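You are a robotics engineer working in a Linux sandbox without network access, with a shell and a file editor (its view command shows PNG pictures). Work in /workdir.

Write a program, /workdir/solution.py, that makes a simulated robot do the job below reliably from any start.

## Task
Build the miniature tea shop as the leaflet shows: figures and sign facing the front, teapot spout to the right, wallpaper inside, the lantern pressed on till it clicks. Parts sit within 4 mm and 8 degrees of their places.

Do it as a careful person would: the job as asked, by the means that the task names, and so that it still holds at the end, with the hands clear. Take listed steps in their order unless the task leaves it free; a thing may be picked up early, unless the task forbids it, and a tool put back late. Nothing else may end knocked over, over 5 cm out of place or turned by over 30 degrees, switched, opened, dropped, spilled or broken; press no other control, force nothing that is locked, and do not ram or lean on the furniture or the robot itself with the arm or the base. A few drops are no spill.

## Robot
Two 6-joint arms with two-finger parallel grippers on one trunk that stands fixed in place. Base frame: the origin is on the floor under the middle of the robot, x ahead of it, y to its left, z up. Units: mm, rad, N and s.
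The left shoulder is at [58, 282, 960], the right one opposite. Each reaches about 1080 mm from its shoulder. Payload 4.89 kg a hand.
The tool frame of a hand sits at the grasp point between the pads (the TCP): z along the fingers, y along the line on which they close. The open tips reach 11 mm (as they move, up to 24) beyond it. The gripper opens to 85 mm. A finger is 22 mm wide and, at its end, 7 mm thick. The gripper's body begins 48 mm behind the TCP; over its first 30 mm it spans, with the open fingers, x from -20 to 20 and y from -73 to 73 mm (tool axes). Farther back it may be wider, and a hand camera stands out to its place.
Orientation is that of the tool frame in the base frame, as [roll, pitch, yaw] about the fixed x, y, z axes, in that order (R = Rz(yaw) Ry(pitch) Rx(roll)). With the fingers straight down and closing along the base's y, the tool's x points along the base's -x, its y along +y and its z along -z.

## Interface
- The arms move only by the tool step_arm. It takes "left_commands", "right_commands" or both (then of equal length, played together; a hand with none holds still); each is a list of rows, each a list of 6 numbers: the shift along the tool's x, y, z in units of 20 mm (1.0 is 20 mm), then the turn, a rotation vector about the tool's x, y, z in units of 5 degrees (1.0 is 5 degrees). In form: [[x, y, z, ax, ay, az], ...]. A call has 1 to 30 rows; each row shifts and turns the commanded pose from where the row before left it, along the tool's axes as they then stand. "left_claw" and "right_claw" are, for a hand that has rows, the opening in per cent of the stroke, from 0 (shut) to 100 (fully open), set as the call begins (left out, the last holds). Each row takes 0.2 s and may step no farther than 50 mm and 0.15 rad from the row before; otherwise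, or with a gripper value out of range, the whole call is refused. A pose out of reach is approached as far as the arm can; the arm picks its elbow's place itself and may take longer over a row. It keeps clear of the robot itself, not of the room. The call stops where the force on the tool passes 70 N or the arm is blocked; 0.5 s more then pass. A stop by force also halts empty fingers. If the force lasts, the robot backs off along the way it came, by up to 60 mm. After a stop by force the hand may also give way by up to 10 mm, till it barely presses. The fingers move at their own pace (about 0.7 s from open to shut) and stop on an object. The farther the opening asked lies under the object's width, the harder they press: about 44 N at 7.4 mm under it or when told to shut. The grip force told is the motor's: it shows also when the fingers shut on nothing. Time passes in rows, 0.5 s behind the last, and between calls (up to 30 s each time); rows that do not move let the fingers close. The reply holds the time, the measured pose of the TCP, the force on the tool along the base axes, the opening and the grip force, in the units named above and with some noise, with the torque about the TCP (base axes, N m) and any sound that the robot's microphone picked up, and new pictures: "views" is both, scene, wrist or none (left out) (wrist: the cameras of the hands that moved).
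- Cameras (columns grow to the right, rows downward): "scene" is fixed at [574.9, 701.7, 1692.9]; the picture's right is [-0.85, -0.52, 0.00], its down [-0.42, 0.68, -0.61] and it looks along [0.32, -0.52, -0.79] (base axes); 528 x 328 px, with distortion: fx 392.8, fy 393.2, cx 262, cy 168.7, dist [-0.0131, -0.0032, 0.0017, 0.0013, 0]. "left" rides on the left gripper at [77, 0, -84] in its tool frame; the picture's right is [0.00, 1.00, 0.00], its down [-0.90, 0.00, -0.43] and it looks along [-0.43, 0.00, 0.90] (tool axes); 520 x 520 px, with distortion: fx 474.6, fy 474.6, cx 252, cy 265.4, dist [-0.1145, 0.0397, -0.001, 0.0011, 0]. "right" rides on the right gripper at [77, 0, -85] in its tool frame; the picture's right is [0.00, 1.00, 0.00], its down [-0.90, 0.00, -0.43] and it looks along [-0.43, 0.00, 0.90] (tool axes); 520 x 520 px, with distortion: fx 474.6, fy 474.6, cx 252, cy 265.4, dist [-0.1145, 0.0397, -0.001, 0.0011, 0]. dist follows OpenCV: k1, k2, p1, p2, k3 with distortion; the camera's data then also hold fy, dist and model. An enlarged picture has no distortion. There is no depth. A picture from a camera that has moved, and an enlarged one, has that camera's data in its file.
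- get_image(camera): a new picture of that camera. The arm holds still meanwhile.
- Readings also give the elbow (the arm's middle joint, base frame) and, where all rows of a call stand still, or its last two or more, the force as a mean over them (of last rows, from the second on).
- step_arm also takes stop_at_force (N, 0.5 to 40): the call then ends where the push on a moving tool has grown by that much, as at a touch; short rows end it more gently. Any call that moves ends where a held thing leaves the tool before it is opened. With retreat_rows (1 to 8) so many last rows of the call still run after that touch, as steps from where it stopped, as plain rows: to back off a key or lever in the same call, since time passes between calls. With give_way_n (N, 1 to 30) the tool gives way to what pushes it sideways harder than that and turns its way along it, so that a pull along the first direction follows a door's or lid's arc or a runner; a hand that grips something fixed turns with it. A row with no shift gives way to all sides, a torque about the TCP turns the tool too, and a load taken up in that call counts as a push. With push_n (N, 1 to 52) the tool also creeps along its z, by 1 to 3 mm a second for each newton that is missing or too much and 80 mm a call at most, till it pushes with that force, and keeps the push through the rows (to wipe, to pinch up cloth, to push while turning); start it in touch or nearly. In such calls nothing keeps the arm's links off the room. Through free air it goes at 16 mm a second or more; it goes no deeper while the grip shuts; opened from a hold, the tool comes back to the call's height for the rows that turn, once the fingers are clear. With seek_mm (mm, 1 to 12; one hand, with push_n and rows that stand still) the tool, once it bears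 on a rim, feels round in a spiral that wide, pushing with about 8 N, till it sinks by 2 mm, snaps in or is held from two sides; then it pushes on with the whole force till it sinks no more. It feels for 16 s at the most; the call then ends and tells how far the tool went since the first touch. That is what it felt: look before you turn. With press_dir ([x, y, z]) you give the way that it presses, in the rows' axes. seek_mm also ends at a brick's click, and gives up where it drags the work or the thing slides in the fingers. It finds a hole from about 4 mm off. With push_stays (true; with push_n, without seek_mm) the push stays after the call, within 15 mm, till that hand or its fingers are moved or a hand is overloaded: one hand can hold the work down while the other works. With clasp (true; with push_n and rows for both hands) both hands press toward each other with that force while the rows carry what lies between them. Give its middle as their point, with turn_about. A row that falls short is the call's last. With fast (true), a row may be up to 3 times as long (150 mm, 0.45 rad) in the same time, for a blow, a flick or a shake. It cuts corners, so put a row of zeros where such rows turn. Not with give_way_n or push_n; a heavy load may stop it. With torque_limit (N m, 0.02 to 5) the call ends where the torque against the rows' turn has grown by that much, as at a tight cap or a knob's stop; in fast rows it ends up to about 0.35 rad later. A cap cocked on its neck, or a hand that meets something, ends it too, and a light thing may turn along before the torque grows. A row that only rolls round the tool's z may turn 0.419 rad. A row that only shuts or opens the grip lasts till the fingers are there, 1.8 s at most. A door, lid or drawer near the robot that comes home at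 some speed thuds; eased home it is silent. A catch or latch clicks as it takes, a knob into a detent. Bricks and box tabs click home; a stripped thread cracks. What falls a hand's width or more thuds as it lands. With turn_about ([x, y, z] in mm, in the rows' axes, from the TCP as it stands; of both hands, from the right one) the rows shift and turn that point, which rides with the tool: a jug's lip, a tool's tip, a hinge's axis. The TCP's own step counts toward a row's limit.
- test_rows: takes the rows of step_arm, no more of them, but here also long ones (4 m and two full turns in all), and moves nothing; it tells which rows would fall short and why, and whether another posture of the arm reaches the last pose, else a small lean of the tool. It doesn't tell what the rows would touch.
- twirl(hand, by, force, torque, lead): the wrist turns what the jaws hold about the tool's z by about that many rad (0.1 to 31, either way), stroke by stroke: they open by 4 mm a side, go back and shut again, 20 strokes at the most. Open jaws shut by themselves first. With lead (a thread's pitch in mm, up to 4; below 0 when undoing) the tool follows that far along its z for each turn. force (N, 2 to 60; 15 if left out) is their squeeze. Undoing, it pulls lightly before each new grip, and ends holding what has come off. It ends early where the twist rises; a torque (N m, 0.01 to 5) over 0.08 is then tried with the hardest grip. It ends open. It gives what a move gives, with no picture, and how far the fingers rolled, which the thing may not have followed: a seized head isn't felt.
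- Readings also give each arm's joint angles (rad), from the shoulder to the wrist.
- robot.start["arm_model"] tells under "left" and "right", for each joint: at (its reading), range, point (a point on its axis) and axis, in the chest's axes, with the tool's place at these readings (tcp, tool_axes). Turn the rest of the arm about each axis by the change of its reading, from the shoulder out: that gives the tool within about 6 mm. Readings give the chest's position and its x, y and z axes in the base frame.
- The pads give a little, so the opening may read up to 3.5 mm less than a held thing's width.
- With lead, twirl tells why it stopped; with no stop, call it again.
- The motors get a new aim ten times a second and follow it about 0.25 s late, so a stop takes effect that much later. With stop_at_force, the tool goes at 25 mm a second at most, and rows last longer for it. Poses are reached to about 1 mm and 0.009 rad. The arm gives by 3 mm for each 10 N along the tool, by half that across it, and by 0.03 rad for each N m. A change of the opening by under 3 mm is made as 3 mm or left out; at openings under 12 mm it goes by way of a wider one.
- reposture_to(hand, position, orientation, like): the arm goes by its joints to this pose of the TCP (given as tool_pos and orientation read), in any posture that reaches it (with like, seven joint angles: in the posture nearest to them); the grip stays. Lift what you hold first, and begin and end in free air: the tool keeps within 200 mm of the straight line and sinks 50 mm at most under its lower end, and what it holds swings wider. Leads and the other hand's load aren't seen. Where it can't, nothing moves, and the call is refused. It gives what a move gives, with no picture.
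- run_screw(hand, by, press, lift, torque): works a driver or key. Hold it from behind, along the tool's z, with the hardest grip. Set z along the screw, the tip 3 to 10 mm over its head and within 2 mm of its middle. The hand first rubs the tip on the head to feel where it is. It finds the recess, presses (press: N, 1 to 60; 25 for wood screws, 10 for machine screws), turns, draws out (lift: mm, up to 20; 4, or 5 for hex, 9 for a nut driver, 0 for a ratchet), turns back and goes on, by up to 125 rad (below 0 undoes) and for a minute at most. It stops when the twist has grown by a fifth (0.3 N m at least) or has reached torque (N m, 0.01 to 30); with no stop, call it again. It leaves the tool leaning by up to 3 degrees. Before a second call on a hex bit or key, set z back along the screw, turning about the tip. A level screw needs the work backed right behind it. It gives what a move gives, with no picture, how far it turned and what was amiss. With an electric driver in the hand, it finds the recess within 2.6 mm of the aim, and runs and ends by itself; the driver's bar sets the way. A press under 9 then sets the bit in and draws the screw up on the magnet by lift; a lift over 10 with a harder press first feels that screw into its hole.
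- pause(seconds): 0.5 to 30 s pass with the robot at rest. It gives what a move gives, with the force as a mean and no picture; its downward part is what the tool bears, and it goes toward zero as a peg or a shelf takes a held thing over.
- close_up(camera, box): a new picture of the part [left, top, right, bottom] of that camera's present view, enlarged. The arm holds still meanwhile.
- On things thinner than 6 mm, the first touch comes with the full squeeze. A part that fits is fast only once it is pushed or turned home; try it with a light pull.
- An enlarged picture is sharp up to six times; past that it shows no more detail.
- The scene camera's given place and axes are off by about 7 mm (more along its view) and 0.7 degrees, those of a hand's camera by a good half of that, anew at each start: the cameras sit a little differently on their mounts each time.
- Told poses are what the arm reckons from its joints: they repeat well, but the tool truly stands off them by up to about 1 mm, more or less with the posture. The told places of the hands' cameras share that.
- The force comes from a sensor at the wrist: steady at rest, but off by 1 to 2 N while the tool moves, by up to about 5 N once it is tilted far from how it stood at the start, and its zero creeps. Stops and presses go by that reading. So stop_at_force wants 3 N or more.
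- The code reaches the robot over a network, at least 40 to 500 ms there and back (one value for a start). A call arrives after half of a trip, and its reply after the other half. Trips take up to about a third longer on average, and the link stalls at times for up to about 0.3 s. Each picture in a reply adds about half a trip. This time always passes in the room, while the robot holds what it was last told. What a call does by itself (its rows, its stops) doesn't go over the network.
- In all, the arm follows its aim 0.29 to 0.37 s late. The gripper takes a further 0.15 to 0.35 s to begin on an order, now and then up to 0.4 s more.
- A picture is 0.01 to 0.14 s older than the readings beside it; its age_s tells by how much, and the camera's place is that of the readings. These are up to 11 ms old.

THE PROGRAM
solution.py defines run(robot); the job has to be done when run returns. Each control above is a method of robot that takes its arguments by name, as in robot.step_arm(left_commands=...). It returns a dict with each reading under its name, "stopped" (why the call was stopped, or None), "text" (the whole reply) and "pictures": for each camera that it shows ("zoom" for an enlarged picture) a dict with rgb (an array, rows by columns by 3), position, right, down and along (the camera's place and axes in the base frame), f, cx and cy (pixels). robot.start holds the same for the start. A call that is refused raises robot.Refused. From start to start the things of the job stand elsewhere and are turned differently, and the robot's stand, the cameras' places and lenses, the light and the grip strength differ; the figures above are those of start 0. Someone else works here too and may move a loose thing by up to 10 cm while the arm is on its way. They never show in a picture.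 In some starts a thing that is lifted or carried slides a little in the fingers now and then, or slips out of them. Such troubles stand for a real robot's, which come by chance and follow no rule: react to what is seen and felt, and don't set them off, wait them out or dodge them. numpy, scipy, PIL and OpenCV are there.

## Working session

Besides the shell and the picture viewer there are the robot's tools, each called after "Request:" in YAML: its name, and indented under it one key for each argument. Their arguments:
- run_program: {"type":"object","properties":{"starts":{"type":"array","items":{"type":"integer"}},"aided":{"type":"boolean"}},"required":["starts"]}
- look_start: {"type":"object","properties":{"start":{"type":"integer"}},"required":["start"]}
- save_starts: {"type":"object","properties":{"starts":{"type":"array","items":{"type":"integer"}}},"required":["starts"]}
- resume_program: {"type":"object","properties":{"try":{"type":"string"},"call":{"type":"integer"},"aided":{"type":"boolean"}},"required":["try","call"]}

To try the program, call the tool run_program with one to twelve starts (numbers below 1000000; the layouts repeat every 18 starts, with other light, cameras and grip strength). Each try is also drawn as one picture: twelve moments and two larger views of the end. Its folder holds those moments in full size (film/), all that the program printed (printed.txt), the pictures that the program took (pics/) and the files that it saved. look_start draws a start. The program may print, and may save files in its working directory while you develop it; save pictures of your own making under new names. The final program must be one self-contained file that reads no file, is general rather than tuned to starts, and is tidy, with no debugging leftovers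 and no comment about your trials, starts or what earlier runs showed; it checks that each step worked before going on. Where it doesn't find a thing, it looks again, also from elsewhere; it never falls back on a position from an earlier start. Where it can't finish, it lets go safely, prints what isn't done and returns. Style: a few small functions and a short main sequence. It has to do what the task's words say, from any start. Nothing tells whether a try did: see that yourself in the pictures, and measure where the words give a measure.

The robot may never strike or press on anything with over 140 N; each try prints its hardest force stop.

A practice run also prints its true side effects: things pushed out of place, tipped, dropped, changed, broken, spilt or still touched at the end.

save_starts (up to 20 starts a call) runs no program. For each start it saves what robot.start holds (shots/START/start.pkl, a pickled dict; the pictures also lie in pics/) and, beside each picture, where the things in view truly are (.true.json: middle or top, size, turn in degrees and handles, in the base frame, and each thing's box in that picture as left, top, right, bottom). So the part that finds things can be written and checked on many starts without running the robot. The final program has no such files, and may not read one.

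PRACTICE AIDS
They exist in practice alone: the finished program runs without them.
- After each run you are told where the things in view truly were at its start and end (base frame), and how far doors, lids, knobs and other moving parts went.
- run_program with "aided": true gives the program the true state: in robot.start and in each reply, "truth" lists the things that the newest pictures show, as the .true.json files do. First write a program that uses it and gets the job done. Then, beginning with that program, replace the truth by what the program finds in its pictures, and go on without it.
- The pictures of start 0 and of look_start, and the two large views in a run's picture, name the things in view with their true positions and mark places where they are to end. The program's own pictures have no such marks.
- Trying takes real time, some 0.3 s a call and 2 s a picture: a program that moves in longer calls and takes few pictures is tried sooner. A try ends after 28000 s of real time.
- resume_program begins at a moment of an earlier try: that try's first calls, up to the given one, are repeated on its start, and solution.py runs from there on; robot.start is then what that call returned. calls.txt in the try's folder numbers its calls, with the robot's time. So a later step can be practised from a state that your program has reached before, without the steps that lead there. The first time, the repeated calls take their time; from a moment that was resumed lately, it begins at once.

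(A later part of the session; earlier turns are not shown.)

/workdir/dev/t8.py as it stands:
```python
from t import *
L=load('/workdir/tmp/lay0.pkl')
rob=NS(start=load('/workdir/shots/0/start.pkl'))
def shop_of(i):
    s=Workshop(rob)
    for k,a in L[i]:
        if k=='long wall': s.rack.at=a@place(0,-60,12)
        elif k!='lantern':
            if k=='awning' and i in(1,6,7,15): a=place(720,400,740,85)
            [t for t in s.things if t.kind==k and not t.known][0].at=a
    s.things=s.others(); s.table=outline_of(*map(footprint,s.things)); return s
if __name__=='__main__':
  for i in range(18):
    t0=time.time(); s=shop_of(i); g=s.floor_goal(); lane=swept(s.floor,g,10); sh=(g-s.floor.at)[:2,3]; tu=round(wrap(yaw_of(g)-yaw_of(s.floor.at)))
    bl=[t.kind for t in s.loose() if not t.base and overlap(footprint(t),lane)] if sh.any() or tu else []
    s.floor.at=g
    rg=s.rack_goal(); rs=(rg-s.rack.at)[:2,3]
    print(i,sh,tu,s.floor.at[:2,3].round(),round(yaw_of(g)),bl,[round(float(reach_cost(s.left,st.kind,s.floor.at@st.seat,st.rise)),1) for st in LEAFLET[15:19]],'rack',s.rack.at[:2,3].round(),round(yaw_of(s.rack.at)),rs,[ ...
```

```bash
cd /workdir && cat src/30_arm.py src/40_plan.py
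```

```text
# ---------------------------------------------------------------- arms

DOWN = place(pitch=180)
SHOULDER = np.array([60.0, 420.0, 960.0])  # where the left arm's first two axes meet
STROKE = 85.0
STILL = [0.0] * 6


def hand_pose(x, y, z, yaw, tilt, roll=0.0):
    """Fingers down and camera toward -x, then tilted about the closing line (tips toward +x), then turned."""
    return place(x, y, z, yaw, -tilt, roll) @ DOWN


def posture(side, poses):
    """For tool poses: the spare reach, the wrist's bend, the last joint's angle, the bearing, and the joints.

    These are the points where the arm's middle line bends, from the wrist back to the elbow.
    """
    mirror = np.array([1, side, 1])
    axes = poses[:, :3, :3] * mirror * mirror[:, None]
    wrist = poses[:, :3, 3] * mirror - SHOULDER - 242 * axes[:, :, 2]
    bearing = np.arctan2(wrist[:, 1], wrist[:, 0]) + np.arcsin(134 / np.hypot(wrist[:, 0], wrist[:, 1]).clip(134))
    ahead = np.c_[np.cos(bearing), np.sin(bearing), 0 * bearing]
    link = np.cross(axes[:, :, 2], np.cross((0, 0, 1), ahead))
    bend = np.linalg.norm(link, axis=1)
    link /= bend[:, None]
    end = wrist - 100 * link
    roll = np.arctan2(-(link * axes[:, :, 1]).sum(1), -(link * axes[:, :, 0]).sum(1))
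    forearm = (end * ahead).sum(1) + 1j * end[:, 2]  # its end, outward and upward in the arm's plane
    span = np.abs(forearm)
    elbow = 425 * forearm / span * np.exp(1j * np.arccos(((span ** 2 + 425 ** 2 - 392 ** 2) / 850 / span).clip(-1, 1)))
    joints = [wrist, end] + [np.c_[point.real[:, None] * ahead[:, :2], point.imag] for point in (forearm, elbow)]
    return 817 - span, bend, roll, bearing, (np.stack(joints, 1) + SHOULDER) * mirror


def underside(side, poses):
    """For tool poses: points on the lower side of the wrist and the forearm."""
    joints = posture(side, poses)[-1]
    line = np.vstack([np.linspace(joints[:, i], joints[:, i + 1], count) for i, count in enumerate((4, 5, 12))])
    shell = np.vstack([(0, 0, -60)] + [ring(radius, z, count=10) for radius, z in ((18, -57), (34, -48), (46, -32))])
    return (line.swapaxes(0, 1)[:, :, None] + shell).reshape(len(poses), -1, 3)


class Arm:
    def __init__(self, robot, name):
        self.robot, self.name, self.side = robot, name, 1 if name == 'left' else -1
        self.eye, self.reply, self.base = Eye(), robot.start, SHOULDER[:2] * (1, self.side)
        self.aim, self.heard = self.tool, []
        self.swing = 640.0  # how far to its side the forearm may go, since the table may stand by a wall

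    def reading(self, name):
        return np.array(self.reply[f'{self.name}_{name}'], float)

    @property
    def tool(self):
        roll, pitch, yaw = np.degrees(self.reading('orientation'))
        return place(*self.reading('tool_pos'), yaw, pitch, roll)

    @property
    def opening(self):
        return float(self.reading('opening'))

    def distance(self, pose):
        return np.linalg.norm((self.tool - pose)[:3, 3])

    def reaches(self, poses, spare, roll_limit):
        reach, bend, roll, _, joints = posture(self.side, poses)
        return ((reach > spare) & (reach < 600) & (bend > 0.35) & (np.abs(roll) < roll_limit)
                & (joints[:, 2, 1] * self.side < self.swing) & (joints[:, 2, 2] > TABLE + 115))

    def send(self, rows, opening=None, **options):
        """Plays the rows. Returns why they were stopped, or None."""
        if opening is not None:
            options[f'{self.name}_claw'] = float(np.clip(100 * opening / STROKE, 0, 100))
        for first in range(0, len(rows), 30):
            try:
                self.reply = self.robot.step_arm(**{f'{self.name}_commands': rows[first:first + 30]}, **options)
            except self.robot.Refused as refusal:
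                self.aim = self.tool
                raise Trouble(f'a move of the {self.name} hand was refused ({refusal})') from refusal
            self.heard += [line for line in self.reply['text'].splitlines() if 'heard' in line]
            if self.reply['stopped']:
                break
        return self.reply['stopped']

    def follow(self, poses, **options):
        poses = [self.aim] + list(poses)
        rows = [(untwist(inv(a) @ b) / (20, 20, 20, 5, 5, 5)).tolist() for a, b in zip(poses, poses[1:])]
        stopped = self.send(rows + [STILL], **options)
        astray = self.distance(poses[-1]) > 5 or np.linalg.norm(untwist(inv(self.tool) @ poses[-1])[3:]) > 1
        self.aim = self.tool if stopped or astray else poses[-1]
        return stopped

    def coordinates(self, pose):
        """The arguments of hand_pose, with the yaw counted as far round as the last joint has to turn."""
        roll, pitch, yaw = Rotation.from_matrix((pose @ DOWN)[:3, :3]).as_euler('xyz', degrees=True)
        _, _, last, bearing, _ = posture(self.side, pose[None])
        about = self.side * np.degrees(last + bearing)[0]
        return np.r_[pose[:3, 3], about + wrap(yaw - about), -pitch, roll]

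    def path(self, corners, step):
        """Poses along straight lines between poses, drawn in toward the shoulder where the reach ends."""
        corners, poses = [self.coordinates(corner) for corner in corners], []
        for a, b in zip(corners, corners[1:]):
            count = int(max(np.linalg.norm((b - a)[:3]) / step, np.linalg.norm((b - a)[3:]) / 7)) + 1
            poses += [hand_pose(*point) for point in np.linspace(a, b, count + 1)[1:]]
        poses = np.array(poses)
        for _ in range(3):
            inward = self.base - poses[:, :2, 3]
            lack = (3 - posture(self.side, poses)[0]).clip(0)
            poses[:, :2, 3] += inward * (lack / np.linalg.norm(inward, axis=1))[:, None]
        return poses

    def go(self, goal, step=30.0, **options):
        return self.follow(self.path([self.aim, goal], step), **options)

    def settle(self, goal, points=((0, 0, 0),), tolerance=0.6, tries=3):
        """Nudges the hand until the points, given in the tool's frame, are as near as that to where they belong."""
        for _ in range(tries):
            if np.linalg.norm(apply(self.tool, points) - apply(goal, points), axis=1).max() < tolerance:
                break
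            self.aim = goal @ twist(0.6 * untwist(inv(goal) @ self.tool))
            self.go(goal)

    def lift(self, height, **options):
        return self.go(backed(self.aim, height), **options)

    def press(self, force, **options):
        """Pushes straight down."""
        self.send([STILL] * 4, push_n=force, press_dir=(-self.aim[2, :3]).tolist(), **options)
        self.aim = self.tool

    def grip(self, opening):
        self.send([STILL] * 3, opening)

    def look(self):
        picture = self.robot.get_image(camera=self.name)['pictures'][self.name]
        return View(picture, self.eye, self.tool, self.opening)


# ---------------------------------------------------------------- planning

HOVER = 60.0  # how far over a grip or a seat the hand stops to look
ROOM = ((200, 1400), (-900, 1000))  # the part of the room that the height map covers
CAMERA, SIGHT = np.array([77, 0, -84.5]), np.array([-0.43, 0, 0.903])  # in the tool's frame
TILTS = (0, 12, -12, 20, -20, 28, -28, 35, -35, 42, -42)


@dataclass
class Hold:
    """A way to hold a thing: its width there, the pads' contact in it, and how far from the tips that lies."""
    width: float
    z: float
    depth: float
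    yaws: tuple = tuple(range(0, 360, 5))
    spots: tuple = ((0, 0),)
    lowest: float = 2.5  # the least height of the pads
    cost: float = 0.0


ALONG, ACROSS = (0, 180), (90, 270)  # yaws at which the fingers close along a thing's y, and along its x


def near(yaws, spread):
    return tuple((yaw + turn) % 360 for turn in sorted(range(-spread, spread + 1, 10), key=abs) for yaw in yaws)


def head_holds(z):
    return [Hold(36, z, 8, near(ACROSS, 20)), Hold(36, z, 8, near(ACROSS, 50), cost=1)]


ROUGH = 6  # the cost of a hold that serves only to bring a thing nearer
HOLDS = {
    'urn': [Hold(30, 30, 12)], 'cat': head_holds(38), 'rabbit': head_holds(38), 'frog': head_holds(37),
    'dresser': [Hold(52, 58, 14, ACROSS), Hold(24, 58, 14, ALONG)],
    'counter': [Hold(32, 26, 8, ALONG, tuple((x, 0) for x in (0, -30, 30, -36, 36, -42, 42))),
                Hold(8, 36, 4, spots=((-38, 0), (38, 0)), lowest=32.5, cost=ROUGH)],
    'cake': [Hold(26, 10, 7)], 'stool': [Hold(26, 10, 7)], 'table': [Hold(44, 32, 8)],
    'teapot': [Hold(24, 10, 7, near(ALONG, 10)), Hold(24, 10, 7, near(ALONG, 40), cost=1)],
    'plant pot': [Hold(32, 20, 8)], 'lamp post': [Hold(17, 65, 10)], 'bush': [Hold(34, 9, 6)],
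    'lantern': [Hold(28, 11, 7)], 'sign': [Hold(5, 32, 14, ALONG)],
    'long wall': [Hold(8, 104, 19, ALONG, tuple((x, 0) for x in range(-40, 41, 20)))],
    'short wall': [Hold(8, 110, 19, ALONG), Hold(8, 120, 14, ALONG, cost=2.5)],
    'awning': [Hold(52, 6, 4.5, ALONG, lowest=2)],
    'floor': [Hold(8, 6, 4.5, ALONG, ((0, 6),), 2), Hold(40, 6, 4.5, ACROSS, ((0, 6),), 2, cost=0.3)]}


@dataclass
class Plan:
    """Who takes a thing how, and where it goes; grip is the tool's place in the thing's frame."""
    cost: float
    arm: Arm
    width: float
    grip: np.ndarray
    goal: np.ndarray
    endwise: bool = False

    def away(self, pose, distance):
        """A tool's place drawn away from the thing: upward, or if endwise along the fingers."""
        return pose @ place(z=-distance) if self.endwise else backed(pose, distance)


@lru_cache(None)
def grips(kind):
    """For each hold of a kind: its width, and the tool's places in the thing's frame with their costs."""
    result = []
    for hold in HOLDS[kind]:
        tip, poses, costs = tip_reach(hold.width), [], []
        for spot, yaw, tilt in product(hold.spots, hold.yaws, TILTS):
            pose = hand_pose(*spot, hold.z, yaw, tilt) @ place(-np.clip(tilt / 5, -6, 6), 0, hold.depth - tip)
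            poses.append(raised(pose, max(0, hold.lowest - apply(pose, [(-11, 0, tip), (11, 0, tip)])[:, 2].min())))
            costs.append(hold.cost + abs(spot[0]) / 60 + (tilt / 32) ** 2 + 0.3 * (tilt > 0))
        result.append((hold.width, np.array(poses), np.array(costs)))
    return result


def crust(xs, ys, zs, step):
    """Points on the faces of a box."""
    grid = np.array(list(product(*(np.linspace(*ends, int(abs(ends[1] - ends[0]) / step) + 2)
                                   for ends in (xs, ys, zs)))))
    return grid[np.isin(grid[:, 0], xs) | np.isin(grid[:, 2], zs[1:])]


@lru_cache(None)
def hand_points(opening):
    """Points on the fingers, the gripper, its camera and the wrist, in the tool's frame."""
    half, tip = opening / 2, tip_reach(opening)
    finger = np.vstack([crust((-11, 11), (half, half + 7), (tip - 37, tip), 6),
                        crust((-7, 7), (half + 10, half + 13), (tip - 37, tip - 6), 7),
                        crust((-14, 14), (half, half + 32), (tip - 52, tip - 41), 8),
                        crust((-14, 14), (half + 24, half + 44), (-78, tip - 56), 9)])
    return np.vstack([finger, finger * (1, -1, 1), crust((-20, 20), (-40, 40), (-100, -48), 10),
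                      crust((-54, -29), (-18, 18), (-122, -85), 10), crust((62, 100), (-24, 24), (-119, -83), 10),
                      *(ring(radius, z, count=20) for radius, z in ((40, -103), (42, -135), (48, -170), (75, -242)))])


def footprint(thing):
    return outline_of(apply(thing.at, corners_of(thing.kind))[:, :2])


def foot_of(kind):
    """The ends of a thing's foot, or its middle if it is round."""
    half = 0 if SYMMETRY[kind] == 0 else corners_of(kind)[:, 0].max()
    return np.array([(-half, 0, 0), (half, 0, 0)])


def footprint_shift(thing, goal):
    """How far a thing's corners are from where they would be at the goal."""
    return np.linalg.norm(apply(thing.at, corners_of(thing.kind)) - apply(goal, corners_of(thing.kind)), axis=1).max()


def stages(start, goal, count):
    """Level places from start to goal."""
    turn = wrap(yaw_of(goal) - yaw_of(start))
    return [place(*part * (goal - start)[:2, 3]) @ start @ place(yaw=part * turn) for part in np.linspace(0, 1, count)]


def swept(slab, goal, margin):
    return outline_of(*(footprint(Thing(slab.kind, at)) for at in stages(slab.at, goal, 4)), margin=margin)


def outline_of(*polygons, margin=0.0):
    """The convex outline around the polygons."""
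    points = np.vstack(polygons)[:, None] + ring(margin, 0, count=12 if margin else 1)[:, :2]
    return cv2.convexHull(points.reshape(-1, 2).astype(np.float32))[:, 0]


def overlap(a, b):
    return cv2.intersectConvexConvex(a, b)[0] > 0


def distance_to(polygon, point):
    """Negative inside."""
    return -cv2.pointPolygonTest(polygon, (float(point[0]), float(point[1])), True)


@lru_cache(None)
def cage(kind):
    """Points on the edges of the box round a kind of thing."""
    ends = np.array([corners_of(kind).min(0), corners_of(kind).max(0)])
    grid = np.array(list(product(*(np.linspace(a, b, int((b - a) / 8) + 2) for a, b in ends.T))))
    return grid[(grid[:, None] == ends).sum((1, 2)) >= 2]


class Terrain:
    """The height of what stands on the table, widened by several margins.

    If wary, it allows for a loose part anywhere, and for a leaflet that stands well forward.
    """
    MARGINS = (1, 2, 4, 14)

    def __init__(self, things, wary=False):
        self.corner = np.array(ROOM)[:, 0]
        heights = np.full(np.ptp(ROOM, axis=1)[::-1], TABLE, np.float32)
        heights += (2.5 * (np.arange(*ROOM[0]) - (1040 if wary else 1115))).clip(0, 280)  # the leaflet
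        bodies = [apply(thing.at, piece.points) for thing in things for piece in thing.pieces if not piece.normal]
        for points in sorted(bodies, key=lambda points: points[:, 2].max()):
            hull = cv2.convexHull(np.round((points[:, :2] - self.corner) * 16).astype(np.int32))
            cv2.fillConvexPoly(heights, hull, float(points[:, 2].max()), shift=4)
        heights = heights.clip(TABLE + 75 * wary)
        self.maps = [cv2.dilate(heights, cv2.getStructuringElement(cv2.MORPH_ELLIPSE, (2 * margin + 1,) * 2))
                     for margin in self.MARGINS]

    def heights(self, spots):
        x, y = (np.clip(spots[..., i] - low + 0.5, 0, high - low - 1).astype(int) for i, (low, high) in enumerate(ROOM))
        return np.array([heights[y, x] for heights in self.maps])

    def depths(self, poses, points, arm=None):
        """For each margin and pose: how deep the points, or the arm that bears them, dip into the terrain."""
        spots = points @ poses[:, :3, :3].transpose(0, 2, 1) + poses[:, None, :3, 3]
        depths = (self.heights(spots) - spots[..., 2]).max(2)
        if arm:
            spots = underside(arm.side, poses)
            depths = np.maximum(depths, (self.heights(spots)[-1] - spots[..., 2]).max(1))
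        return depths

    def costs(self, arm, poses, openings, rise=HOVER):
        """The cost of each tool pose: infinite where the arm does not reach or the hand has no room."""
        costs = np.full(len(poses), np.inf)
        able = arm.reaches(poses, 6, 2.99) & arm.reaches(raised(poses, rise), 6, 2.99)
        if able.any():
            tight = self.depths(poses[able], np.vstack([hand_points(opening) for opening in openings]), arm) > -1
            spare, _, roll, _, _ = posture(arm.side, raised(poses[able], rise))
            strain = (30 - spare).clip(0) / 40 + 15 * (np.abs(roll) - 2.9).clip(0)
            costs[able] = np.where(tight[0], np.inf, 1.5 * tight[1] + 0.7 * tight[2] + strain)
        return costs


def best_plan(arms, thing, goal, before, after, rise=HOVER):
    """The cheapest way to take a thing from its place to the goal in one grip, or None."""
    plans, symmetry = [], SYMMETRY[thing.kind]
    for arm, (width, poses, costs) in product(arms, grips(thing.kind)):
        taking = costs + before.costs(arm, thing.at @ poses, (width + 12,))
        if np.isinf(taking).all():
            continue
        goals = [goal, goal @ place(yaw=180)] if symmetry == 180 else [goal]
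        for end in goals:
            putting = after.costs(arm, end @ poses, (width, width + 8), rise)
            partners = np.arange(len(poses))
            if symmetry == 0:
                alike = np.abs(poses[:, None, 2] - poses[None, :, 2]).max(2) < 1e-6
                partners = np.where(alike, putting, np.inf).argmin(1)
                putting = np.where(alike, putting, np.inf).min(1)
            best = np.argmin(taking + putting)
            plans.append(Plan((taking + putting)[best], arm, width, poses[best],
                              end @ poses[partners[best]] @ inv(poses[best])))
    return min((plan for plan in plans if plan.cost < np.inf), key=lambda plan: plan.cost, default=None)


def reach_cost(arm, kind, *places):
    """The cost of the best grip that serves at and over all these places of a thing, by the arm's reach alone."""
    best = np.inf
    for _, poses, costs in grips(kind):
        able = [arm.reaches(raised(at @ poses, rise), 18, 2.8) for at in places for rise in (0, HOVER)]
        best = min(best, costs[np.all(able, 0)].min(initial=np.inf))
    return best


def viewing_distance(kind):
    return 150 + 2 * np.linalg.norm(np.ptp(corners_of(kind), axis=0)) ** 0.85


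def viewpoint(arm, target, distance, yaws, tilts, terrain):
    """The first pose with these tilts and yaws from which the arm's camera looks at the target, or None."""
    aim = place(*-(CAMERA + distance * SIGHT))
    poses = np.array([hand_pose(*target, yaw, tilt) @ aim for tilt in tilts for yaw in yaws])
    able = arm.reaches(poses, 15, 2.92) & (terrain.depths(poses, hand_points(60), arm)[-1] < -15)
    return poses[able.argmax()] if able.any() else None
```

```bash
cd /workdir && cat dev/debug.py && cat dev/sum.py && cat dev/ed.py && cat dev/t30.py && ls runs | tail -30
```

```text
# ======== dev harness ========
import pickle, sys, time, traceback, copy, os, warnings; warnings.simplefilter("ignore")
np.set_printoptions(suppress=True, precision=1, linewidth=220)
_log = open('log.txt', 'w')
_S = dict(calls=0, pics=[], shop=None, depth=0, truth=None, t=0)
def LOG(*a):
    print(f"[{_S['calls']}|{_S['t']:.0f}]" + ' ' * _S['depth'], *a, file=_log, flush=True)
def _fmt(v):
    if isinstance(v, Thing): return f'{v.kind}{_fmt(v.at) if v.known else None}'
    if isinstance(v, Load): return 'L' + str(np.r_[v.held[:3, 3]].round(1))
    if isinstance(v, Arm): return v.name
    if isinstance(v, Step): return v.kind
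    if isinstance(v, Plan):
        g = Rotation.from_matrix((v.grip @ DOWN)[:3, :3]).as_euler('xyz', degrees=True)
        return f'Plan({v.cost:.1f} {v.arm.name} w{v.width} yaw{g[2]:.0f} tilt{-g[1]:.0f} x{v.grip[0,3]:.0f} ->{_fmt(v.goal)})'
    if isinstance(v, np.ndarray) and v.shape == (4, 4): return f'({v[0,3]:.1f},{v[1,3]:.1f},{v[2,3]:.1f},{yaw_of(v):.1f})'
    if isinstance(v, (list, tuple)): return '[' + ','.join(_fmt(x) for x in v[:22]) + ']'
    if isinstance(v, (float, np.floating)): return f'{v:.2f}'
    if isinstance(v, (View, Terrain, Eye, Workshop)): return type(v).__name__[0]
    if isinstance(v, np.ndarray) and v.size > 6: return 'arr'
    return str(v)
class _Robot:
    def __init__(s, r): s.r, s.start, s.Refused = r, r.start, r.Refused
    def __getattr__(s, n):
        f = getattr(s.r, n)
        def g(**k):
            r = f(**k); _S['calls'] += 1; _S['t'] = r.get('time_s', _S['t'])
            if r.get('truth'): _S['tr'] = r['truth']
            if r.get('pictures'): _S['truth'] = r.get('truth'); _S['pic'] = list(r['pictures'].values())[0]
            odd = [l for l in r['text'].split('\n') if l and not l.startswith(('left', 'right', 'time', 'chest'))]
            h = 'left' if 'left_commands' in k else 'right'
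            extra = {a: b for a, b in k.items() if 'commands' not in a and a != 'press_dir'}
            if n == 'step_arm' and (r['stopped'] or odd or 'push_n' in k or extra.get(h + '_claw') == 0):
                tail = [l for l in r['text'].split('\n') if l and not l.startswith(('left', 'right', 'time', 'chest'))]
                LOG('  ~', h, extra, 'pos', r[h + '_tool_pos'], 'F', r[h + '_force'], 'T', r[h + '_wrist_torque'], 'open', r[h + '_opening'], ' | '.join(tail).replace('the commanded pose', 'cp').replace('the force on the tool changed by as much as was asked; cp now lies on the row\'s line, as far along as the tool got', 'touch')[:260])
            return r
        return g
def _trace(owner, name, result=True):
    f = getattr(owner, name) if owner else globals()[name]
    def g(*a, **k):
        args = [x for x in a if not isinstance(x, Workshop)]
        if result != 'only': LOG(name, *map(_fmt, args), *[f'{x}={_fmt(y)}' for x, y in k.items()])
        _S['depth'] += 1
        try: r = f(*a, **k)
        except Trouble as e:
            if not getattr(e, 'seen', 0): LOG('!! TROUBLE', e); e.seen = 1
            raise
        finally: _S['depth'] -= 1
        if result == 'only': LOG(name, *map(_fmt, args), '=', _fmt(r))
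        elif result and r is not None: LOG(' =', _fmt(r))
        return r
    if owner: setattr(owner, name, g)
    else: globals()[name] = g
for _n in TRACE.split():
    if hasattr(Workshop, _n.rstrip('=')): _trace(Workshop, _n.rstrip('='), 'only' if _n.endswith('=') else True)
    elif _n.rstrip('=') in globals(): _trace(None, _n.rstrip('='), 'only' if _n.endswith('=') else True)
_look = Arm.look
def _look2(arm):
    v = _look(arm); shop = _S['shop']; fr = sys._getframe(1); names = []
    while fr and len(names) < 8: names.append(fr.f_code.co_name); fr = fr.f_back
    names = [n for n in names if n not in ('g', '<listcomp>')]
    pic = dict(_S['pic']); pic['rgb'] = cv2.imencode('.png', pic['rgb'])[1]
    pickle.dump(dict(pic=pic, hand=arm.name, tool=arm.tool, opening=arm.opening, mount=arm.eye.mount, cast=arm.eye.cast, by=names, truth=_S['truth'], calls=_S['calls'],
                     things=[(t.kind, t.at, t.pieces is not MODELS[t.kind]) for t in shop.others()]), open(f'v{len(_S["pics"]):03d}.pkl', 'wb'))
    LOG(f'  pic v{len(_S["pics"]):03d}', arm.name, names[0]); _S['pics'].append(1)
    _check_truth(shop)
    return v
Arm.look = _look2
_init = Workshop.__init__
def _init2(shop, robot):
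    _init(shop, robot); _S['shop'] = shop
Workshop.__init__ = _init2
def _checkpoint(shop, name):
    ix = lambda t: shop.things.index(t) if t in shop.things else None
    pickle.dump(dict(things=[(t.kind, t.local, ix(t.base)) for t in shop.things], fitted=[ix(t) for t in shop.fitted], table=shop.table,
                     eyes=[(a.eye.mount, a.eye.cast) for a in shop.arms], calls=_S['calls']), open(f'ck_{name}.pkl', 'wb'))
    LOG('checkpoint', name)
def _restore(robot, f):
    shop, c = Workshop(robot), pickle.load(open(f, 'rb'))
    for t, (k, local, base) in zip(shop.things, c['things']): t.local, t.base = local, None if base is None else shop.things[base]
    shop.fitted, shop.table = [shop.things[i] for i in c['fitted']], c['table']
    for a, e in zip(shop.arms, c['eyes']): a.eye.mount, a.eye.cast = e
    _S['calls'] = c['calls']
    for a in shop.arms: a.swing = max(a.swing, (shop.table[:, 1] * a.side).max() + 225)
    return shop
_KIND={'shop floor':'floor','tea urn':'urn','cat figure':'cat','frog figure':'frog','rabbit figure':'rabbit','striped awning':'awning','shop sign':'sign','slotted wall block':'rack'}
def _kind(t):
    k = t['name'].replace('miniature ', '').replace('small ', ''); return _KIND.get(k, k)
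def _mid(kind, at):
    p = apply(at, corners_of(kind)); return (p.min(0) + p.max(0)) / 2
def _true_off(kind, at):
    c = [t for t in _S['truth'] or [] if _kind(t) == kind]
    if not c: return None
    t = min(c, key=lambda t: np.linalg.norm(_mid(kind, at) - t['centre']))
    return np.r_[t['centre'] - _mid(kind, at), wrap(t['yaw'] - yaw_of(at), SYMMETRY[kind] or 1e-3), t['tilt']]
def _check_truth(shop):
    for th in shop.others():
        if th is _S.get('carried') or shop.table is None or th.kind in ('stool', 'short wall') and sum(_kind(t) == th.kind for t in _S['truth'] or []) < 2: continue
        o = _true_off(th.kind, th.at)
        if o is not None and (abs(o[:3]).max() > 9 or o[4] > 5):
            if np.abs(_S.setdefault('told', {}).get(id(th), 0) - o).max() > 6: LOG('MOVED', _fmt(th), o)
            _S['told'][id(th)] = o
_take = Workshop.take
def _take2(shop, thing, plan):
    _S['carried'] = thing; return _take(shop, thing, plan)
Workshop.take = _take2
_confirm = Workshop.confirm
def _confirm2(shop, thing, arm):
    _S['carried'] = None; meant = thing.at
    try: _confirm(shop, thing, arm)
    finally: LOG('  placed', thing.kind, 'true-meant', _true_off(thing.kind, meant))
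Workshop.confirm = _confirm2
_sits = sits
def sits(kind, at, meant, *a):
    r = _sits(kind, at, meant, *a)
    if not a: LOG('  sits', kind, r, untwist(inv(meant) @ at))
    return r
_inspect, _locate, _in_hand = Workshop.inspect, Workshop.locate, Workshop.in_hand
def _spy(f, store):
    def g(*a, **k):
        fit0, out = globals()['fit'], []
        def spy(*a, **k): out.append(fit0(*a, **k)); return out[-1]
        globals()['fit'] = spy
        try: r = f(*a, **k)
        finally: globals()['fit'] = fit0; _S.setdefault(store, []).append(round(max(o[1] for o in out), 2))
        _S[store + 'r'] = _S.get(store + 'r', []) + [r]
        return r
    return g
Workshop.locate, Workshop.in_hand = _spy(_locate, 'loc'), _spy(_in_hand, 'inh')
def _inspect2(shop, arm, load, support, aside):
    old, oldheld, before = load.seen, load.held, support.at; _S.update(loc=[], inh=[], inhr=[])
    at = _inspect(shop, arm, load, support, aside)
    own = [] if load.thing.kind in SUNK else ['SLID' if load.seen is not old else 'still', untwist(inv(old) @ _S['inhr'][0])]
    LOG('  inspect', support.kind, untwist(inv(before) @ at), f"{(_S['loc'] or [0])[0]:.2f}", *own,
        *(['aside', untwist(inv(oldheld) @ load.held), _S['loc'][1:]] if len(_S['loc']) > 1 else []), _S['inh'], 'true', _true_off(load.thing.kind, arm.tool @ load.held))
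    return at
Workshop.inspect = _inspect2
_lower = Workshop.lower
def _lower2(shop, arm, load, goal, engage):
    r = _lower(shop, arm, load, goal, engage); LOG('  lowered', load.thing.kind, r, untwist(inv(goal) @ arm.tool @ load.held)); return r
Workshop.lower = _lower2
_fu = fit_upright
def fit_upright(*a, **k):
    r = _fu(*a, **k); _S['merit'] = r.merit; return r
_far = fit_any_way_round
def fit_any_way_round(sights, thing, *a):
    r = _far(sights, thing, *a)
    if sys._getframe(1).f_code.co_name in ('study', 'take_stock'): LOG('  way', thing.kind, f'm{r.merit:.2f}', untwist(inv(a[0]) @ r.at)[[0, 1, 5]], len(sights))
    return r
_refit = Workshop.refit
def _refit2(shop, thing, views):
    b = thing.at; r = _refit(shop, thing, views); d = untwist(inv(b) @ thing.at)
    if len(views) == 1 or not r or thing.kind == 'rack' or abs(d).max() > 3: LOG('  refit', _fmt(thing), f"m{_S['merit']:.2f} d{d[[0, 1, 5]]}" + ('' if r else ' FAILED'))
    return r
Workshop.refit = _refit2
_install = Workshop.install
def _install2(shop, step):
    _checkpoint(shop, len(shop.fitted)); return _install(shop, step)
Workshop.install = _install2
_survey = Workshop.survey
def _survey2(shop):
    _survey(shop); _checkpoint(shop, 's'); LOG('mounts', *[untwist(a.eye.mount).round(2).tolist() for a in shop.arms]); LOG(_fmt(shop.things))
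Workshop.survey = _survey2
_hunt, _ff = Workshop.hunt, fit_fallen
def fit_fallen(views, kind, known, area, *g):
    t0 = time.time(); r = _ff(views, kind, known, area, *g)
    LOG('  fallen?', kind, f'm{r.merit:.2f} n{r.count}', Thing(kind, r.at).middle, 'up', r.at[2, :3] * 10, 'lean', round(lean_of(r.at)), 'true', _true_off(kind, r.at), len(views), f'{time.time() - t0:.0f}s')
    return r
def _hunt2(shop, thing):
    _S['carried'] = thing; LOG('hunt', thing.kind, apply(thing.clue, middle_of(thing.kind))); _checkpoint(shop, f"h{_S['calls']}"); _hunt(shop, thing)
    LOG('  hunted', _fmt(thing), thing.base and thing.base.kind, 'fallen' * thing.fallen); _S['carried'] = None
Workshop.hunt = _hunt2
_rp = Workshop.rescue_plan
def _eul(p): g = Rotation.from_matrix((p @ DOWN)[:3, :3]).as_euler('xyz', degrees=True); return f'y{g[2]:.0f}t{-g[1]:.0f}r{g[0]:.0f}'
def _rp2(shop, thing):
    _checkpoint(shop, f"r{_S['calls']}")
    r = _rp(shop, thing)
    if not r: return LOG('  rescue NONE')
    p, st = r
    LOG('  rescue', f'{p.arm.name} w{p.width} c{p.cost:.1f} {_eul(thing.at @ p.grip)}>{_eul(p.goal @ p.grip)}', _fmt(p.goal), 'up', p.goal[2, :3], 'R' if st else ''); return p, st
Workshop.rescue_plan = _rp2
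_sp = shoving_plan
def shoving_plan(*a):
    r = _sp(*a); LOG('  rescue shove', r[0].name, _fmt(r[1]), _eul(r[1]), r[2][:2, 3]); return r
INJECT = {}
_travel = Workshop.travel
def _travel2(shop, arm, goal, load=None, opening=None):
    if not (load and INJECT.get(load.thing.kind) and load.thing not in _S.setdefault('dropped', [])): return _travel(shop, arm, goal, load, opening)
    _S['dropped'].append(load.thing); part = INJECT[load.thing.kind].pop(0)
    def follow(poses, **k):
        del arm.follow; n = max(1, min(len(poses) - 1, int(part * len(poses))))
        s = arm.follow(poses[:n])
        if s: return s
        arm.follow(poses[n:n + 4], opening=arm.opening + 16); arm.grip(0)
        LOG('INJECTED DROP', load.thing.kind, _fmt(arm.tool)); return 'injected drop'
    arm.follow = follow
    return _travel(shop, arm, goal, load, opening)
Workshop.travel = _travel2
_run = run
def run(robot):
    t0 = time.time()
    try: (globals().get('experiment') or _run)(_Robot(robot))
    except Exception:
        LOG(traceback.format_exc()); print(traceback.format_exc()[-500:])
    LOG('end; real', round(time.time() - t0))
def _resume(robot, *cks):
    def gap(ck):
        run, name = ck.split(':'); c = pickle.load(open(f'/workdir/runs/{run}/ck_{name}.pkl', 'rb'))['calls']
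        t = [float(l.split()[1]) for l in open(f'/workdir/runs/{run}/calls.txt') if l.split()[0] == str(c)]
        return abs(t[0] - robot.start['time_s'])
    ck = min(cks, key=gap); LOG('resumed', ck, gap(ck))
    return _restore(robot, '/workdir/runs/%s/ck_%s.pkl' % tuple(ck.split(':'))), ck
import sys,glob,re
# sum.py RUNPREFIX... : only the odd lines of the logs
def nums(s): return [float(x) for x in re.findall(r'-?\d+\.?\d*',s)]
for pre in sys.argv[1:]:
  for d in sorted(glob.glob(f'/workdir/runs/{pre}*')):
    print('==',d.split('/')[-1]); cur=''; seen=None
    for l in open(d+'/log.txt'):
        l=re.sub(r' +',' ',l.rstrip()); l=re.sub(r'\.0\b','',l); l=re.sub(r'(\d)\.(?=[ \]])',r'\1',l); b=l.split('] ',1)[-1]; show=False
        if b.startswith(('install','slide','press_l')): cur=b.split('(')[0].replace('install ','')
        if 'TROUBLE' in b or b.startswith(('end;','take_stock','Traceback','MOVED','INJECTED','fallen?','hunted','rescue')) or 'Error' in b: show=True
        elif b.startswith('~'):
            if 'seek_mm' in b: show=True; l=l.split('~')[0]+'seek '+(re.search(r'touch: (\[.*?\])',b) or [0,'?'])[1]+b.split('):')[-1][:28]
            elif 'heard' in b: show=True; l=l.split('~')[0]+re.search(r'\{.*?\}',b)[0]+' '+b[b.index('heard'):][:40]
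            elif 'stopped' in b and 'touch' not in b: show=True; l=l.split('~')[0]+b[b.index('stopped'):][:80]
        elif b.startswith('refit'):
            m=float(re.search(r' m(\d\.?\d*)',b)[1]); dd=nums(b.split(' d[')[1]); show=m<.22 or max(map(abs,dd[:2]))>2.2 or abs(dd[2])>3.5
        elif b.startswith('inspect'):
            n=nums(b); show='SLID' in b or n[6]<.6 or max(map(abs,n[:3]))>2.2 or 'aside' in b and max(map(abs,nums(b.split('aside')[1])[:6]))>1.6
        elif b.startswith('way'): n=nums(b); show=n[0]<.22 or max(map(abs,n[1:3]))>3.5 or abs(n[3])>5 or n[4]<3
        elif b.startswith('sits'): show='False' in b
        elif b.startswith('placed'): n=nums(b.split('meant')[1]); show=len(n)==5 and (n.__setitem__(2,n[2]+3*('cake' in b)) or max(map(abs,n[:3]))>2.9 or abs(n[3])>3.5 or n[4]>1)
        elif b.startswith('lowered'): show='False' in b or abs(nums(b)[2])>1.9
        if show: print(f'{cur}:',l[:200])
def sub(f,a,b):
    s=open(f).read(); assert s.count(a)==1,(f,a,s.count(a)); open(f,'w').write(s.replace(a,b))
def between(f,a,b,new):
    s=open(f).read(); i=s.index(a); j=s.index(b,i); open(f,'w').write(s[:i]+new+s[j:])
H,M,V,Q,A,P,S,D=['/workdir/src/'+n+'.py' for n in '00_head 10_models 20_vision 25_search 30_arm 40_plan 50_shop'.split()]+['/workdir/dev/debug.py']
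import glob
def _find(a):
    fs=[f for f in sorted(glob.glob('/workdir/src/*.py')) for _ in range(open(f).read().count(a))]
    if len(fs)!=1: print('EDIT FAILED',len(fs),repr(a[:90])); return None
    return fs[0]
def rep(a,b):
    f=_find(a)
    if f: sub(f,a,b)
def span(a,b,new):
    f=_find(a)
    if f: between(f,a,b,new)
from t import *
import t8
def shop_from(run,ck):
    s=Workshop(t8.rob); c=load(f'{run_dir(run)}/ck_{ck}.pkl')
    for t,(k,local,base) in zip(s.things,c['things']): t.local,t.base=local,None if base is None else s.things[base]
    s.fitted,s.table=[s.things[i] for i in c['fitted']],c['table']
    for a in s.arms: a.swing=max(a.swing,(s.table[:,1]*a.side).max()+225)
    return s
def eul(p): g=Rotation.from_matrix((p@DOWN)[:3,:3]).as_euler('xyz',degrees=True); return f'y{g[2]:.0f}t{-g[1]:.0f}r{g[0]:.0f}'
def rescue(s,th):
    if os.environ.get("NO"): return ""
    out=[];t0=time.time()
    for _ in range(6):
        if not th.fallen: break
        r=s.rescue_plan(th)
        if not r:
            try: a,p,sh=shoving_plan(s.arms,th,s.others(th))
            except Trouble: out.append('NONE'); break
            out.append(f'shove {a.name[0]} {eul(p)} {sh[:2,3].round()}'); th.local=sh@th.local; continue
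        p,st=r
        out.append(f'{p.arm.name[0]}w{p.width} c{p.cost:.1f} {eul(th.at@p.grip)}>{eul(p.goal@p.grip)} up{p.goal[2,:3].round().astype(int)}'+('R' if st else '')); out[-1]=out[-1].replace('-0','0').replace('r0','')
        th.local=p.goal
        if st and lean_of(p.goal)<1: th.base=s.rack; th.at=p.goal
    return ' | '.join(out)+f' {time.time()-t0:.0f}s'
if __name__=='__main__':
  r=np.random.default_rng(int(sys.argv[1])); done=[]
  for n in sys.argv[2:]:
    n=int(n)
    for att in (place(roll=90),place(pitch=90),place(pitch=180)):
        run=['021_start72','021_start79','021_start84','021_start89'][r.integers(4)]; s=shop_from(run,n); th=s.loose(STEPS[n].kind)[0]; th.lose(); T=Terrain(s.others())
        if th.kind in SUNK and att[2,2]<-.5 or att[2,2]<-.5 and th.kind in ROLLING+('bush','lamp post'): continue
        while 1:
            at=place(r.uniform(680,980),r.uniform(-300,400) if n<15 else r.uniform(0,450),TABLE,r.uniform(0,360))@resting(th.kind,att)
            if T.depths(at[None],cage(th.kind))[1,0]<1: break
        th.local=at; pickle.dump((run,n,at),open(f'/tmp/case_{sys.argv[1]}_{len(done)}.pkl','wb')); done.append(1); print(len(done)-1,th.kind,at[2,:3].round().astype(int),at[:2,3].round(),rescue(s,th),flush=True)
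020_start82
021_start72
021_start73
021_start76
021_start77
021_start79
021_start82
021_start84
021_start89
022_start76
023_start79
023_start84
024_start89
025_start79
026_start101
026_start103
026_start104
026_start105
026_start106
026_start96
026_start98
026_start99
027_start108
027_start109
027_start110
027_start111
027_start112
027_start113
027_start115
027_start118
```

```bash
cd /workdir && grep -h mounts runs/02[1-7]*/log.txt | cut -c1-150 | awk '{print}' | head -40; grep -n "mounts" runs/027_start118/log.txt; sed -n 1,45p runs/027_start118/log.txt | cut -c1-170; cat dev/t.py | head -60
```

```text
[48|151] mounts [-1.79, 0.59, -5.23, 0.1, -0.19, 0.12] [-1.96, -1.83, -8.84, -0.24, -0.24, 0.09]
[55|188] mounts [-2.46, 3.82, 1.69, -0.08, -0.04, 0.09] [2.68, -2.32, 2.73, -0.26, 0.05, -0.08]
[49|156] mounts [-2.37, 0.25, 1.81, -0.5, -0.02, 0.55] [1.27, -1.8, 6.85, 0.39, -0.26, 0.16]
[50|162] mounts [-1.0, -1.82, -2.98, -0.21, 0.23, 0.29] [-0.06, -0.5, -0.04, -0.22, 0.22, 0.29]
[48|145] mounts [-3.29, 1.63, -3.52, 0.01, 0.08, -0.21] [1.05, 2.55, -3.88, -0.57, -0.21, -0.48]
[48|144] mounts [-2.68, 5.82, -0.66, -0.3, 0.33, -0.73] [-3.15, -0.23, -10.87, 0.24, -0.14, -0.24]
[49|152] mounts [-4.62, 1.91, 3.43, -0.19, 0.19, -0.35] [-2.42, 7.73, 1.29, 0.06, 0.13, -0.25]
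[49|143] mounts [-3.54, 3.03, 1.75, -0.08, -0.01, -0.67] [-0.34, -2.29, -5.65, -0.17, -0.17, -0.06]
[48|147] mounts [-3.39, 1.59, -3.47, 0.01, 0.1, -0.24] [1.1, 2.72, -4.06, -0.55, -0.22, -0.44]
[49|153] mounts [-4.3, 1.53, 3.85, -0.24, 0.09, -0.21] [-2.05, 7.81, 1.37, 0.08, 0.07, -0.12]
[48|146] mounts [0.95, -1.77, 1.79, -0.19, 0.04, 0.14] [-1.52, -0.06, -5.48, -0.38, 0.35, -0.35]
[49|148] mounts [-2.73, -0.13, -9.48, -0.18, 0.15, -0.08] [-2.95, -1.2, 0.01, -0.39, 0.12, -0.06]
[48|144] mounts [1.4, 3.47, -6.79, -0.26, 0.9, -0.43] [-0.72, -3.13, 4.79, 0.27, 0.4, -0.38]
[49|152] mounts [-0.62, 1.46, -9.74, -0.09, 0.5, -0.68] [-5.82, -1.57, 5.99, -0.16, 0.09, -0.21]
[49|143] mounts [-2.55, 3.73, -2.51, -0.73, -0.05, -0.11] [1.29, 0.2, 5.23, -0.35, -0.07, -0.16]
[49|154] mounts [-1.01, -0.48, 1.34, 0.03, -0.27, -0.3] [-1.01, -1.39, 3.7, -0.12, 0.15, 0.12]
[53|205] mounts [2.75, 2.13, 0.75, -0.24, -0.11, -0.48] [-2.86, -3.59, -0.9, -0.12, 0.34, -0.51]
[50|150] mounts [-2.3, -1.59, -6.56, 0.12, -0.21, 0.33] [1.07, 0.36, -4.1, 0.01, -0.03, -0.05]
[49|177] mounts [-2.49, 3.48, 3.39, -0.49, 0.08, -0.03] [5.71, -1.4, 8.52, 0.36, -0.22, -0.22]
[50|167] mounts [-3.03, -2.44, 6.29, -0.38, 0.49, -0.02] [2.69, -0.65, -4.32, -0.39, -0.28, 0.02]
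[49|170] mounts [-0.6, 1.62, -3.15, -0.06, 0.15, 0.09] [5.46, -1.52, -1.36, -0.12, 0.01, 0.4]
[49|162] mounts [0.51, -1.48, -17.04, -0.16, -0.53, 0.29] [-1.73, 0.55, -9.25, -0.3, -0.05, -0.56]
[48|164] mounts [-3.02, 1.1, -3.5, -0.31, 0.04, -0.38] [-5.93, 2.43, 10.58, -0.36, -0.07, -0.17]
[49|172] mounts [-2.07, 6.81, -1.26, -0.1, 0.08, 0.06] [0.62, -2.02, 3.48, 0.49, -0.05, 0.32]
[49|167] mounts [-4.71, 2.01, 3.46, -0.07, -0.26, -0.24] [0.81, 3.01, -7.24, 0.02, -0.27, -0.31]
[49|156] mounts [-4.87, 7.01, -7.87, 0.08, -0.01, 0.17] [3.42, 0.61, -0.72, -0.3, -0.0, -0.43]
27:[49|156] mounts [-4.87, 7.01, -7.87, 0.08, -0.01, 0.17] [3.42, 0.61, -0.72, -0.3, -0.0, -0.43]
[0|0] INJECTED plan {'cat': [0.4579505727015789], 'long wall': [0.9656558366641019], 'sign': [0.3739385518708146]}
[4|12]   pic v000 right overview
[6|16]   pic v001 right overview
[9|24]   pic v002 right overview
[12|35]   pic v003 left overview
[14|38]   pic v004 left overview
[17|47]   pic v005 left overview
[20|68]   pic v006 left views_of
[22|73]   pic v007 left views_of
[24|78]   pic v008 left views_of
[24|78] learn_mount E [V,V,V] (797.8,67.3,762.0,-177.4) [-15,-5,5,15] = (795.1,63.2,762.0,-175.7)
[27|91]   pic v009 left views_of
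[29|96]   pic v010 left views_of
[31|100]   pic v011 left views_of
[33|104]   pic v012 left views_of
[33|104] learn_mount E [V,V,V,V,V,V,V] (795.1,63.2,762.0,-175.7) = (795.0,63.3,762.0,-177.0)
[36|118]   pic v013 right views_of
[38|123]   pic v014 right views_of
[40|128]   pic v015 right views_of
[40|128] learn_mount E [V,V,V] (795.0,63.3,762.0,-177.0) [-15,-5,5,15] = (796.3,64.0,762.0,-177.4)
[43|142]   pic v016 right views_of
[45|147]   pic v017 right views_of
[47|151]   pic v018 right views_of
[49|156]   pic v019 right views_of
[49|156] learn_mount E [V,V,V,V,V,V,V] (796.3,64.0,762.0,-177.4) = (795.5,64.5,762.0,-176.9)
[49|156] checkpoint s
[49|156] mounts [-4.87, 7.01, -7.87, 0.08, -0.01, 0.17] [3.42, 0.61, -0.72, -0.3, -0.0, -0.43]
[49|156] [floor(795.5,64.5,762.0,-176.9),rack(965.3,371.7,762.0,-85.7),urn(806.5,-194.6,740.0,0.0),cat(682.8,-157.5,740.0,-95.5),dresser(762.1,-87.3,740.0,176.6),counter(
[49|156] floor_goal = (795.5,64.5,762.0,-176.9)
[49|156] slide floor(795.5,64.5,762.0,-176.9) floor(795.5,64.5,762.0,-176.9) (795.5,64.5,762.0,-176.9)
[49|156] checkpoint 0
[49|156] install urn
[49|156]  seize urn(806.5,-194.6,740.0,0.0) Plan(0.0 right w30 yaw0 tilt0 x-0 ->(718.5,6.3,762.0,-176.9))
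[51|192]     pic v020 right seize
[51|192]     refit urn(807.2,-193.4,740.0,0.0) m0.50 d[0.7 1.2 0. ]
[57|201]     ~ right {'right_claw': 0.0} pos [807.6, -192.7, 781.8] F [1.3, -0.4, 0.9] T [0.07, 0.2, -0.01] open 30.0 
[58|201]    pic v021 right take
[64|216]    pic v022 right inspect
[64|216]    inspect floor [ 0.6 -0.2  5.9  0.1  0.2 -0. ] 0.98 still [ 0.2 -0.4  0.9 -0.1 -1.1  0. ] [0.67] true [ 1.5 -0.2  0.1  0.   1. ]
[68|222]    ~ right {'stop_at_force': 6} pos [717.9, 6.7, 812.5] F [0.7, -0.5, 1.1] T [0.08, 0.11, 0.0] open 30.0 stopped in row 10 (right hand): touch
[68|222]    lowered urn True [ 0.2 -0.1  3.   0.2  0.  -0. ]
[72|227]    pic v023 right confirm
[72|227]    refit urn(715.0,4.7,762.0,-177.0) m0.37 d[2.9 1.6 0. ]
[72|227]    sits urn False [ 2.9  1.6  0.  -0.   0.  -0. ]
[72|227]  study urn(717.8,6.5,762.0,-177.0)
import sys, pickle, glob, time
from types import SimpleNamespace as NS
src=''.join(open(f).read() for f in sorted(glob.glob('/workdir/src/*.py')))
import os, tempfile; _d=tempfile.mkdtemp(); open(_d+'/sol.py','w').write(src); sys.path.insert(0,_d)
import sol
from sol import *
np.set_printoptions(suppress=True,precision=2,linewidth=200)
def load(f): return pickle.load(open(f,'rb'))
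def toolof(r,h):
    a=np.degrees(r[h+'_orientation']); return place(*r[h+'_tool_pos'],a[2],a[1],a[0])
def oldview(f,eye=None):
    p=load(f); h=p['hand']; return View(p,eye or Eye(),toolof(p['reading'],h),p['reading'][h+'_opening'])
KIND={'shop floor':'floor','tea urn':'urn','cat figure':'cat','frog figure':'frog','rabbit figure':'rabbit','long wall':'long wall','short wall':'short wall','striped awning':'awning','shop sign':'sign','slotted wall block':'rack'}
def truth_things(truth):
    out=[]
    for t in truth:
        k=t['name'].replace('miniature ','').replace('small ',''); k=KIND.get(k,k)
        if k not in MODELS: continue
        z=762 if k in('floor','rack') else t['foot_top_z'][0]
        out.append(Thing(k,place(*t['centre'][:2],z,t['yaw'])))
    return out
def draw(view,things,behind=False,colour=(0,255,255),im=None,s=2):
    if im is None: im=cv2.resize(np.clip(view.rgb,0,255).astype(np.uint8)[...,::-1],None,fx=s,fy=s,interpolation=cv2.INTER_CUBIC)
    for t in things:
        own=outlines(view,t.pieces,t.at)
        if not own: continue
        oth=scenery(view,[o for o in things if o is not t],behind)
        for p in edge_marks(view,own,oth)[1]:
            cv2.circle(im,tuple(int(round(v)) for v in (p+.5)*s-.5),0,colour,-1)
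    return im
def crop(view,im,P,half,s=2,out=300):
    uv,d=view.project(np.array(P,float)); h=half*view.f/d*s; c=(uv+.5)*s
    k=out/(2*h); M=np.array([[-k,0,out/2+k*c[0]],[0,-k,out/2+k*c[1]]])
    return cv2.warpAffine(im,M,(out,out),flags=cv2.INTER_LINEAR)
def mont(ims,cols,f='/workdir/tmp/a.png'):
    ims=list(ims)
    while len(ims)%cols: ims.append(ims[0]*0)
    cv2.imwrite(f,np.vstack([np.hstack(ims[i:i+cols]) for i in range(0,len(ims),cols)]))
def run_dir(r): return sorted(glob.glob(f'/workdir/runs/{r}*'))[0]
def vload(r,i,mount=None):
    d=load(f'{run_dir(r)}/v{i:03d}.pkl'); p=dict(d['pic']); p['rgb']=cv2.imdecode(p['rgb'],1)
    e=Eye(); e.mount,e.cast=d['mount'] if mount is None else mount,d['cast']
    v=View(p,e,d['tool'],d['opening']); v.things=[Thing(t[0],t[1],Thing('floor',np.eye(4)) if t[2] else None) for t in d['things']]; v.d=d; v.truth=truth_things(d['truth'] or [])
    return v
def label(im,s):
    im=np.ascontiguousarray(im); cv2.putText(im,s,(3,14),0,.5,(0,255,255),1); return im
```

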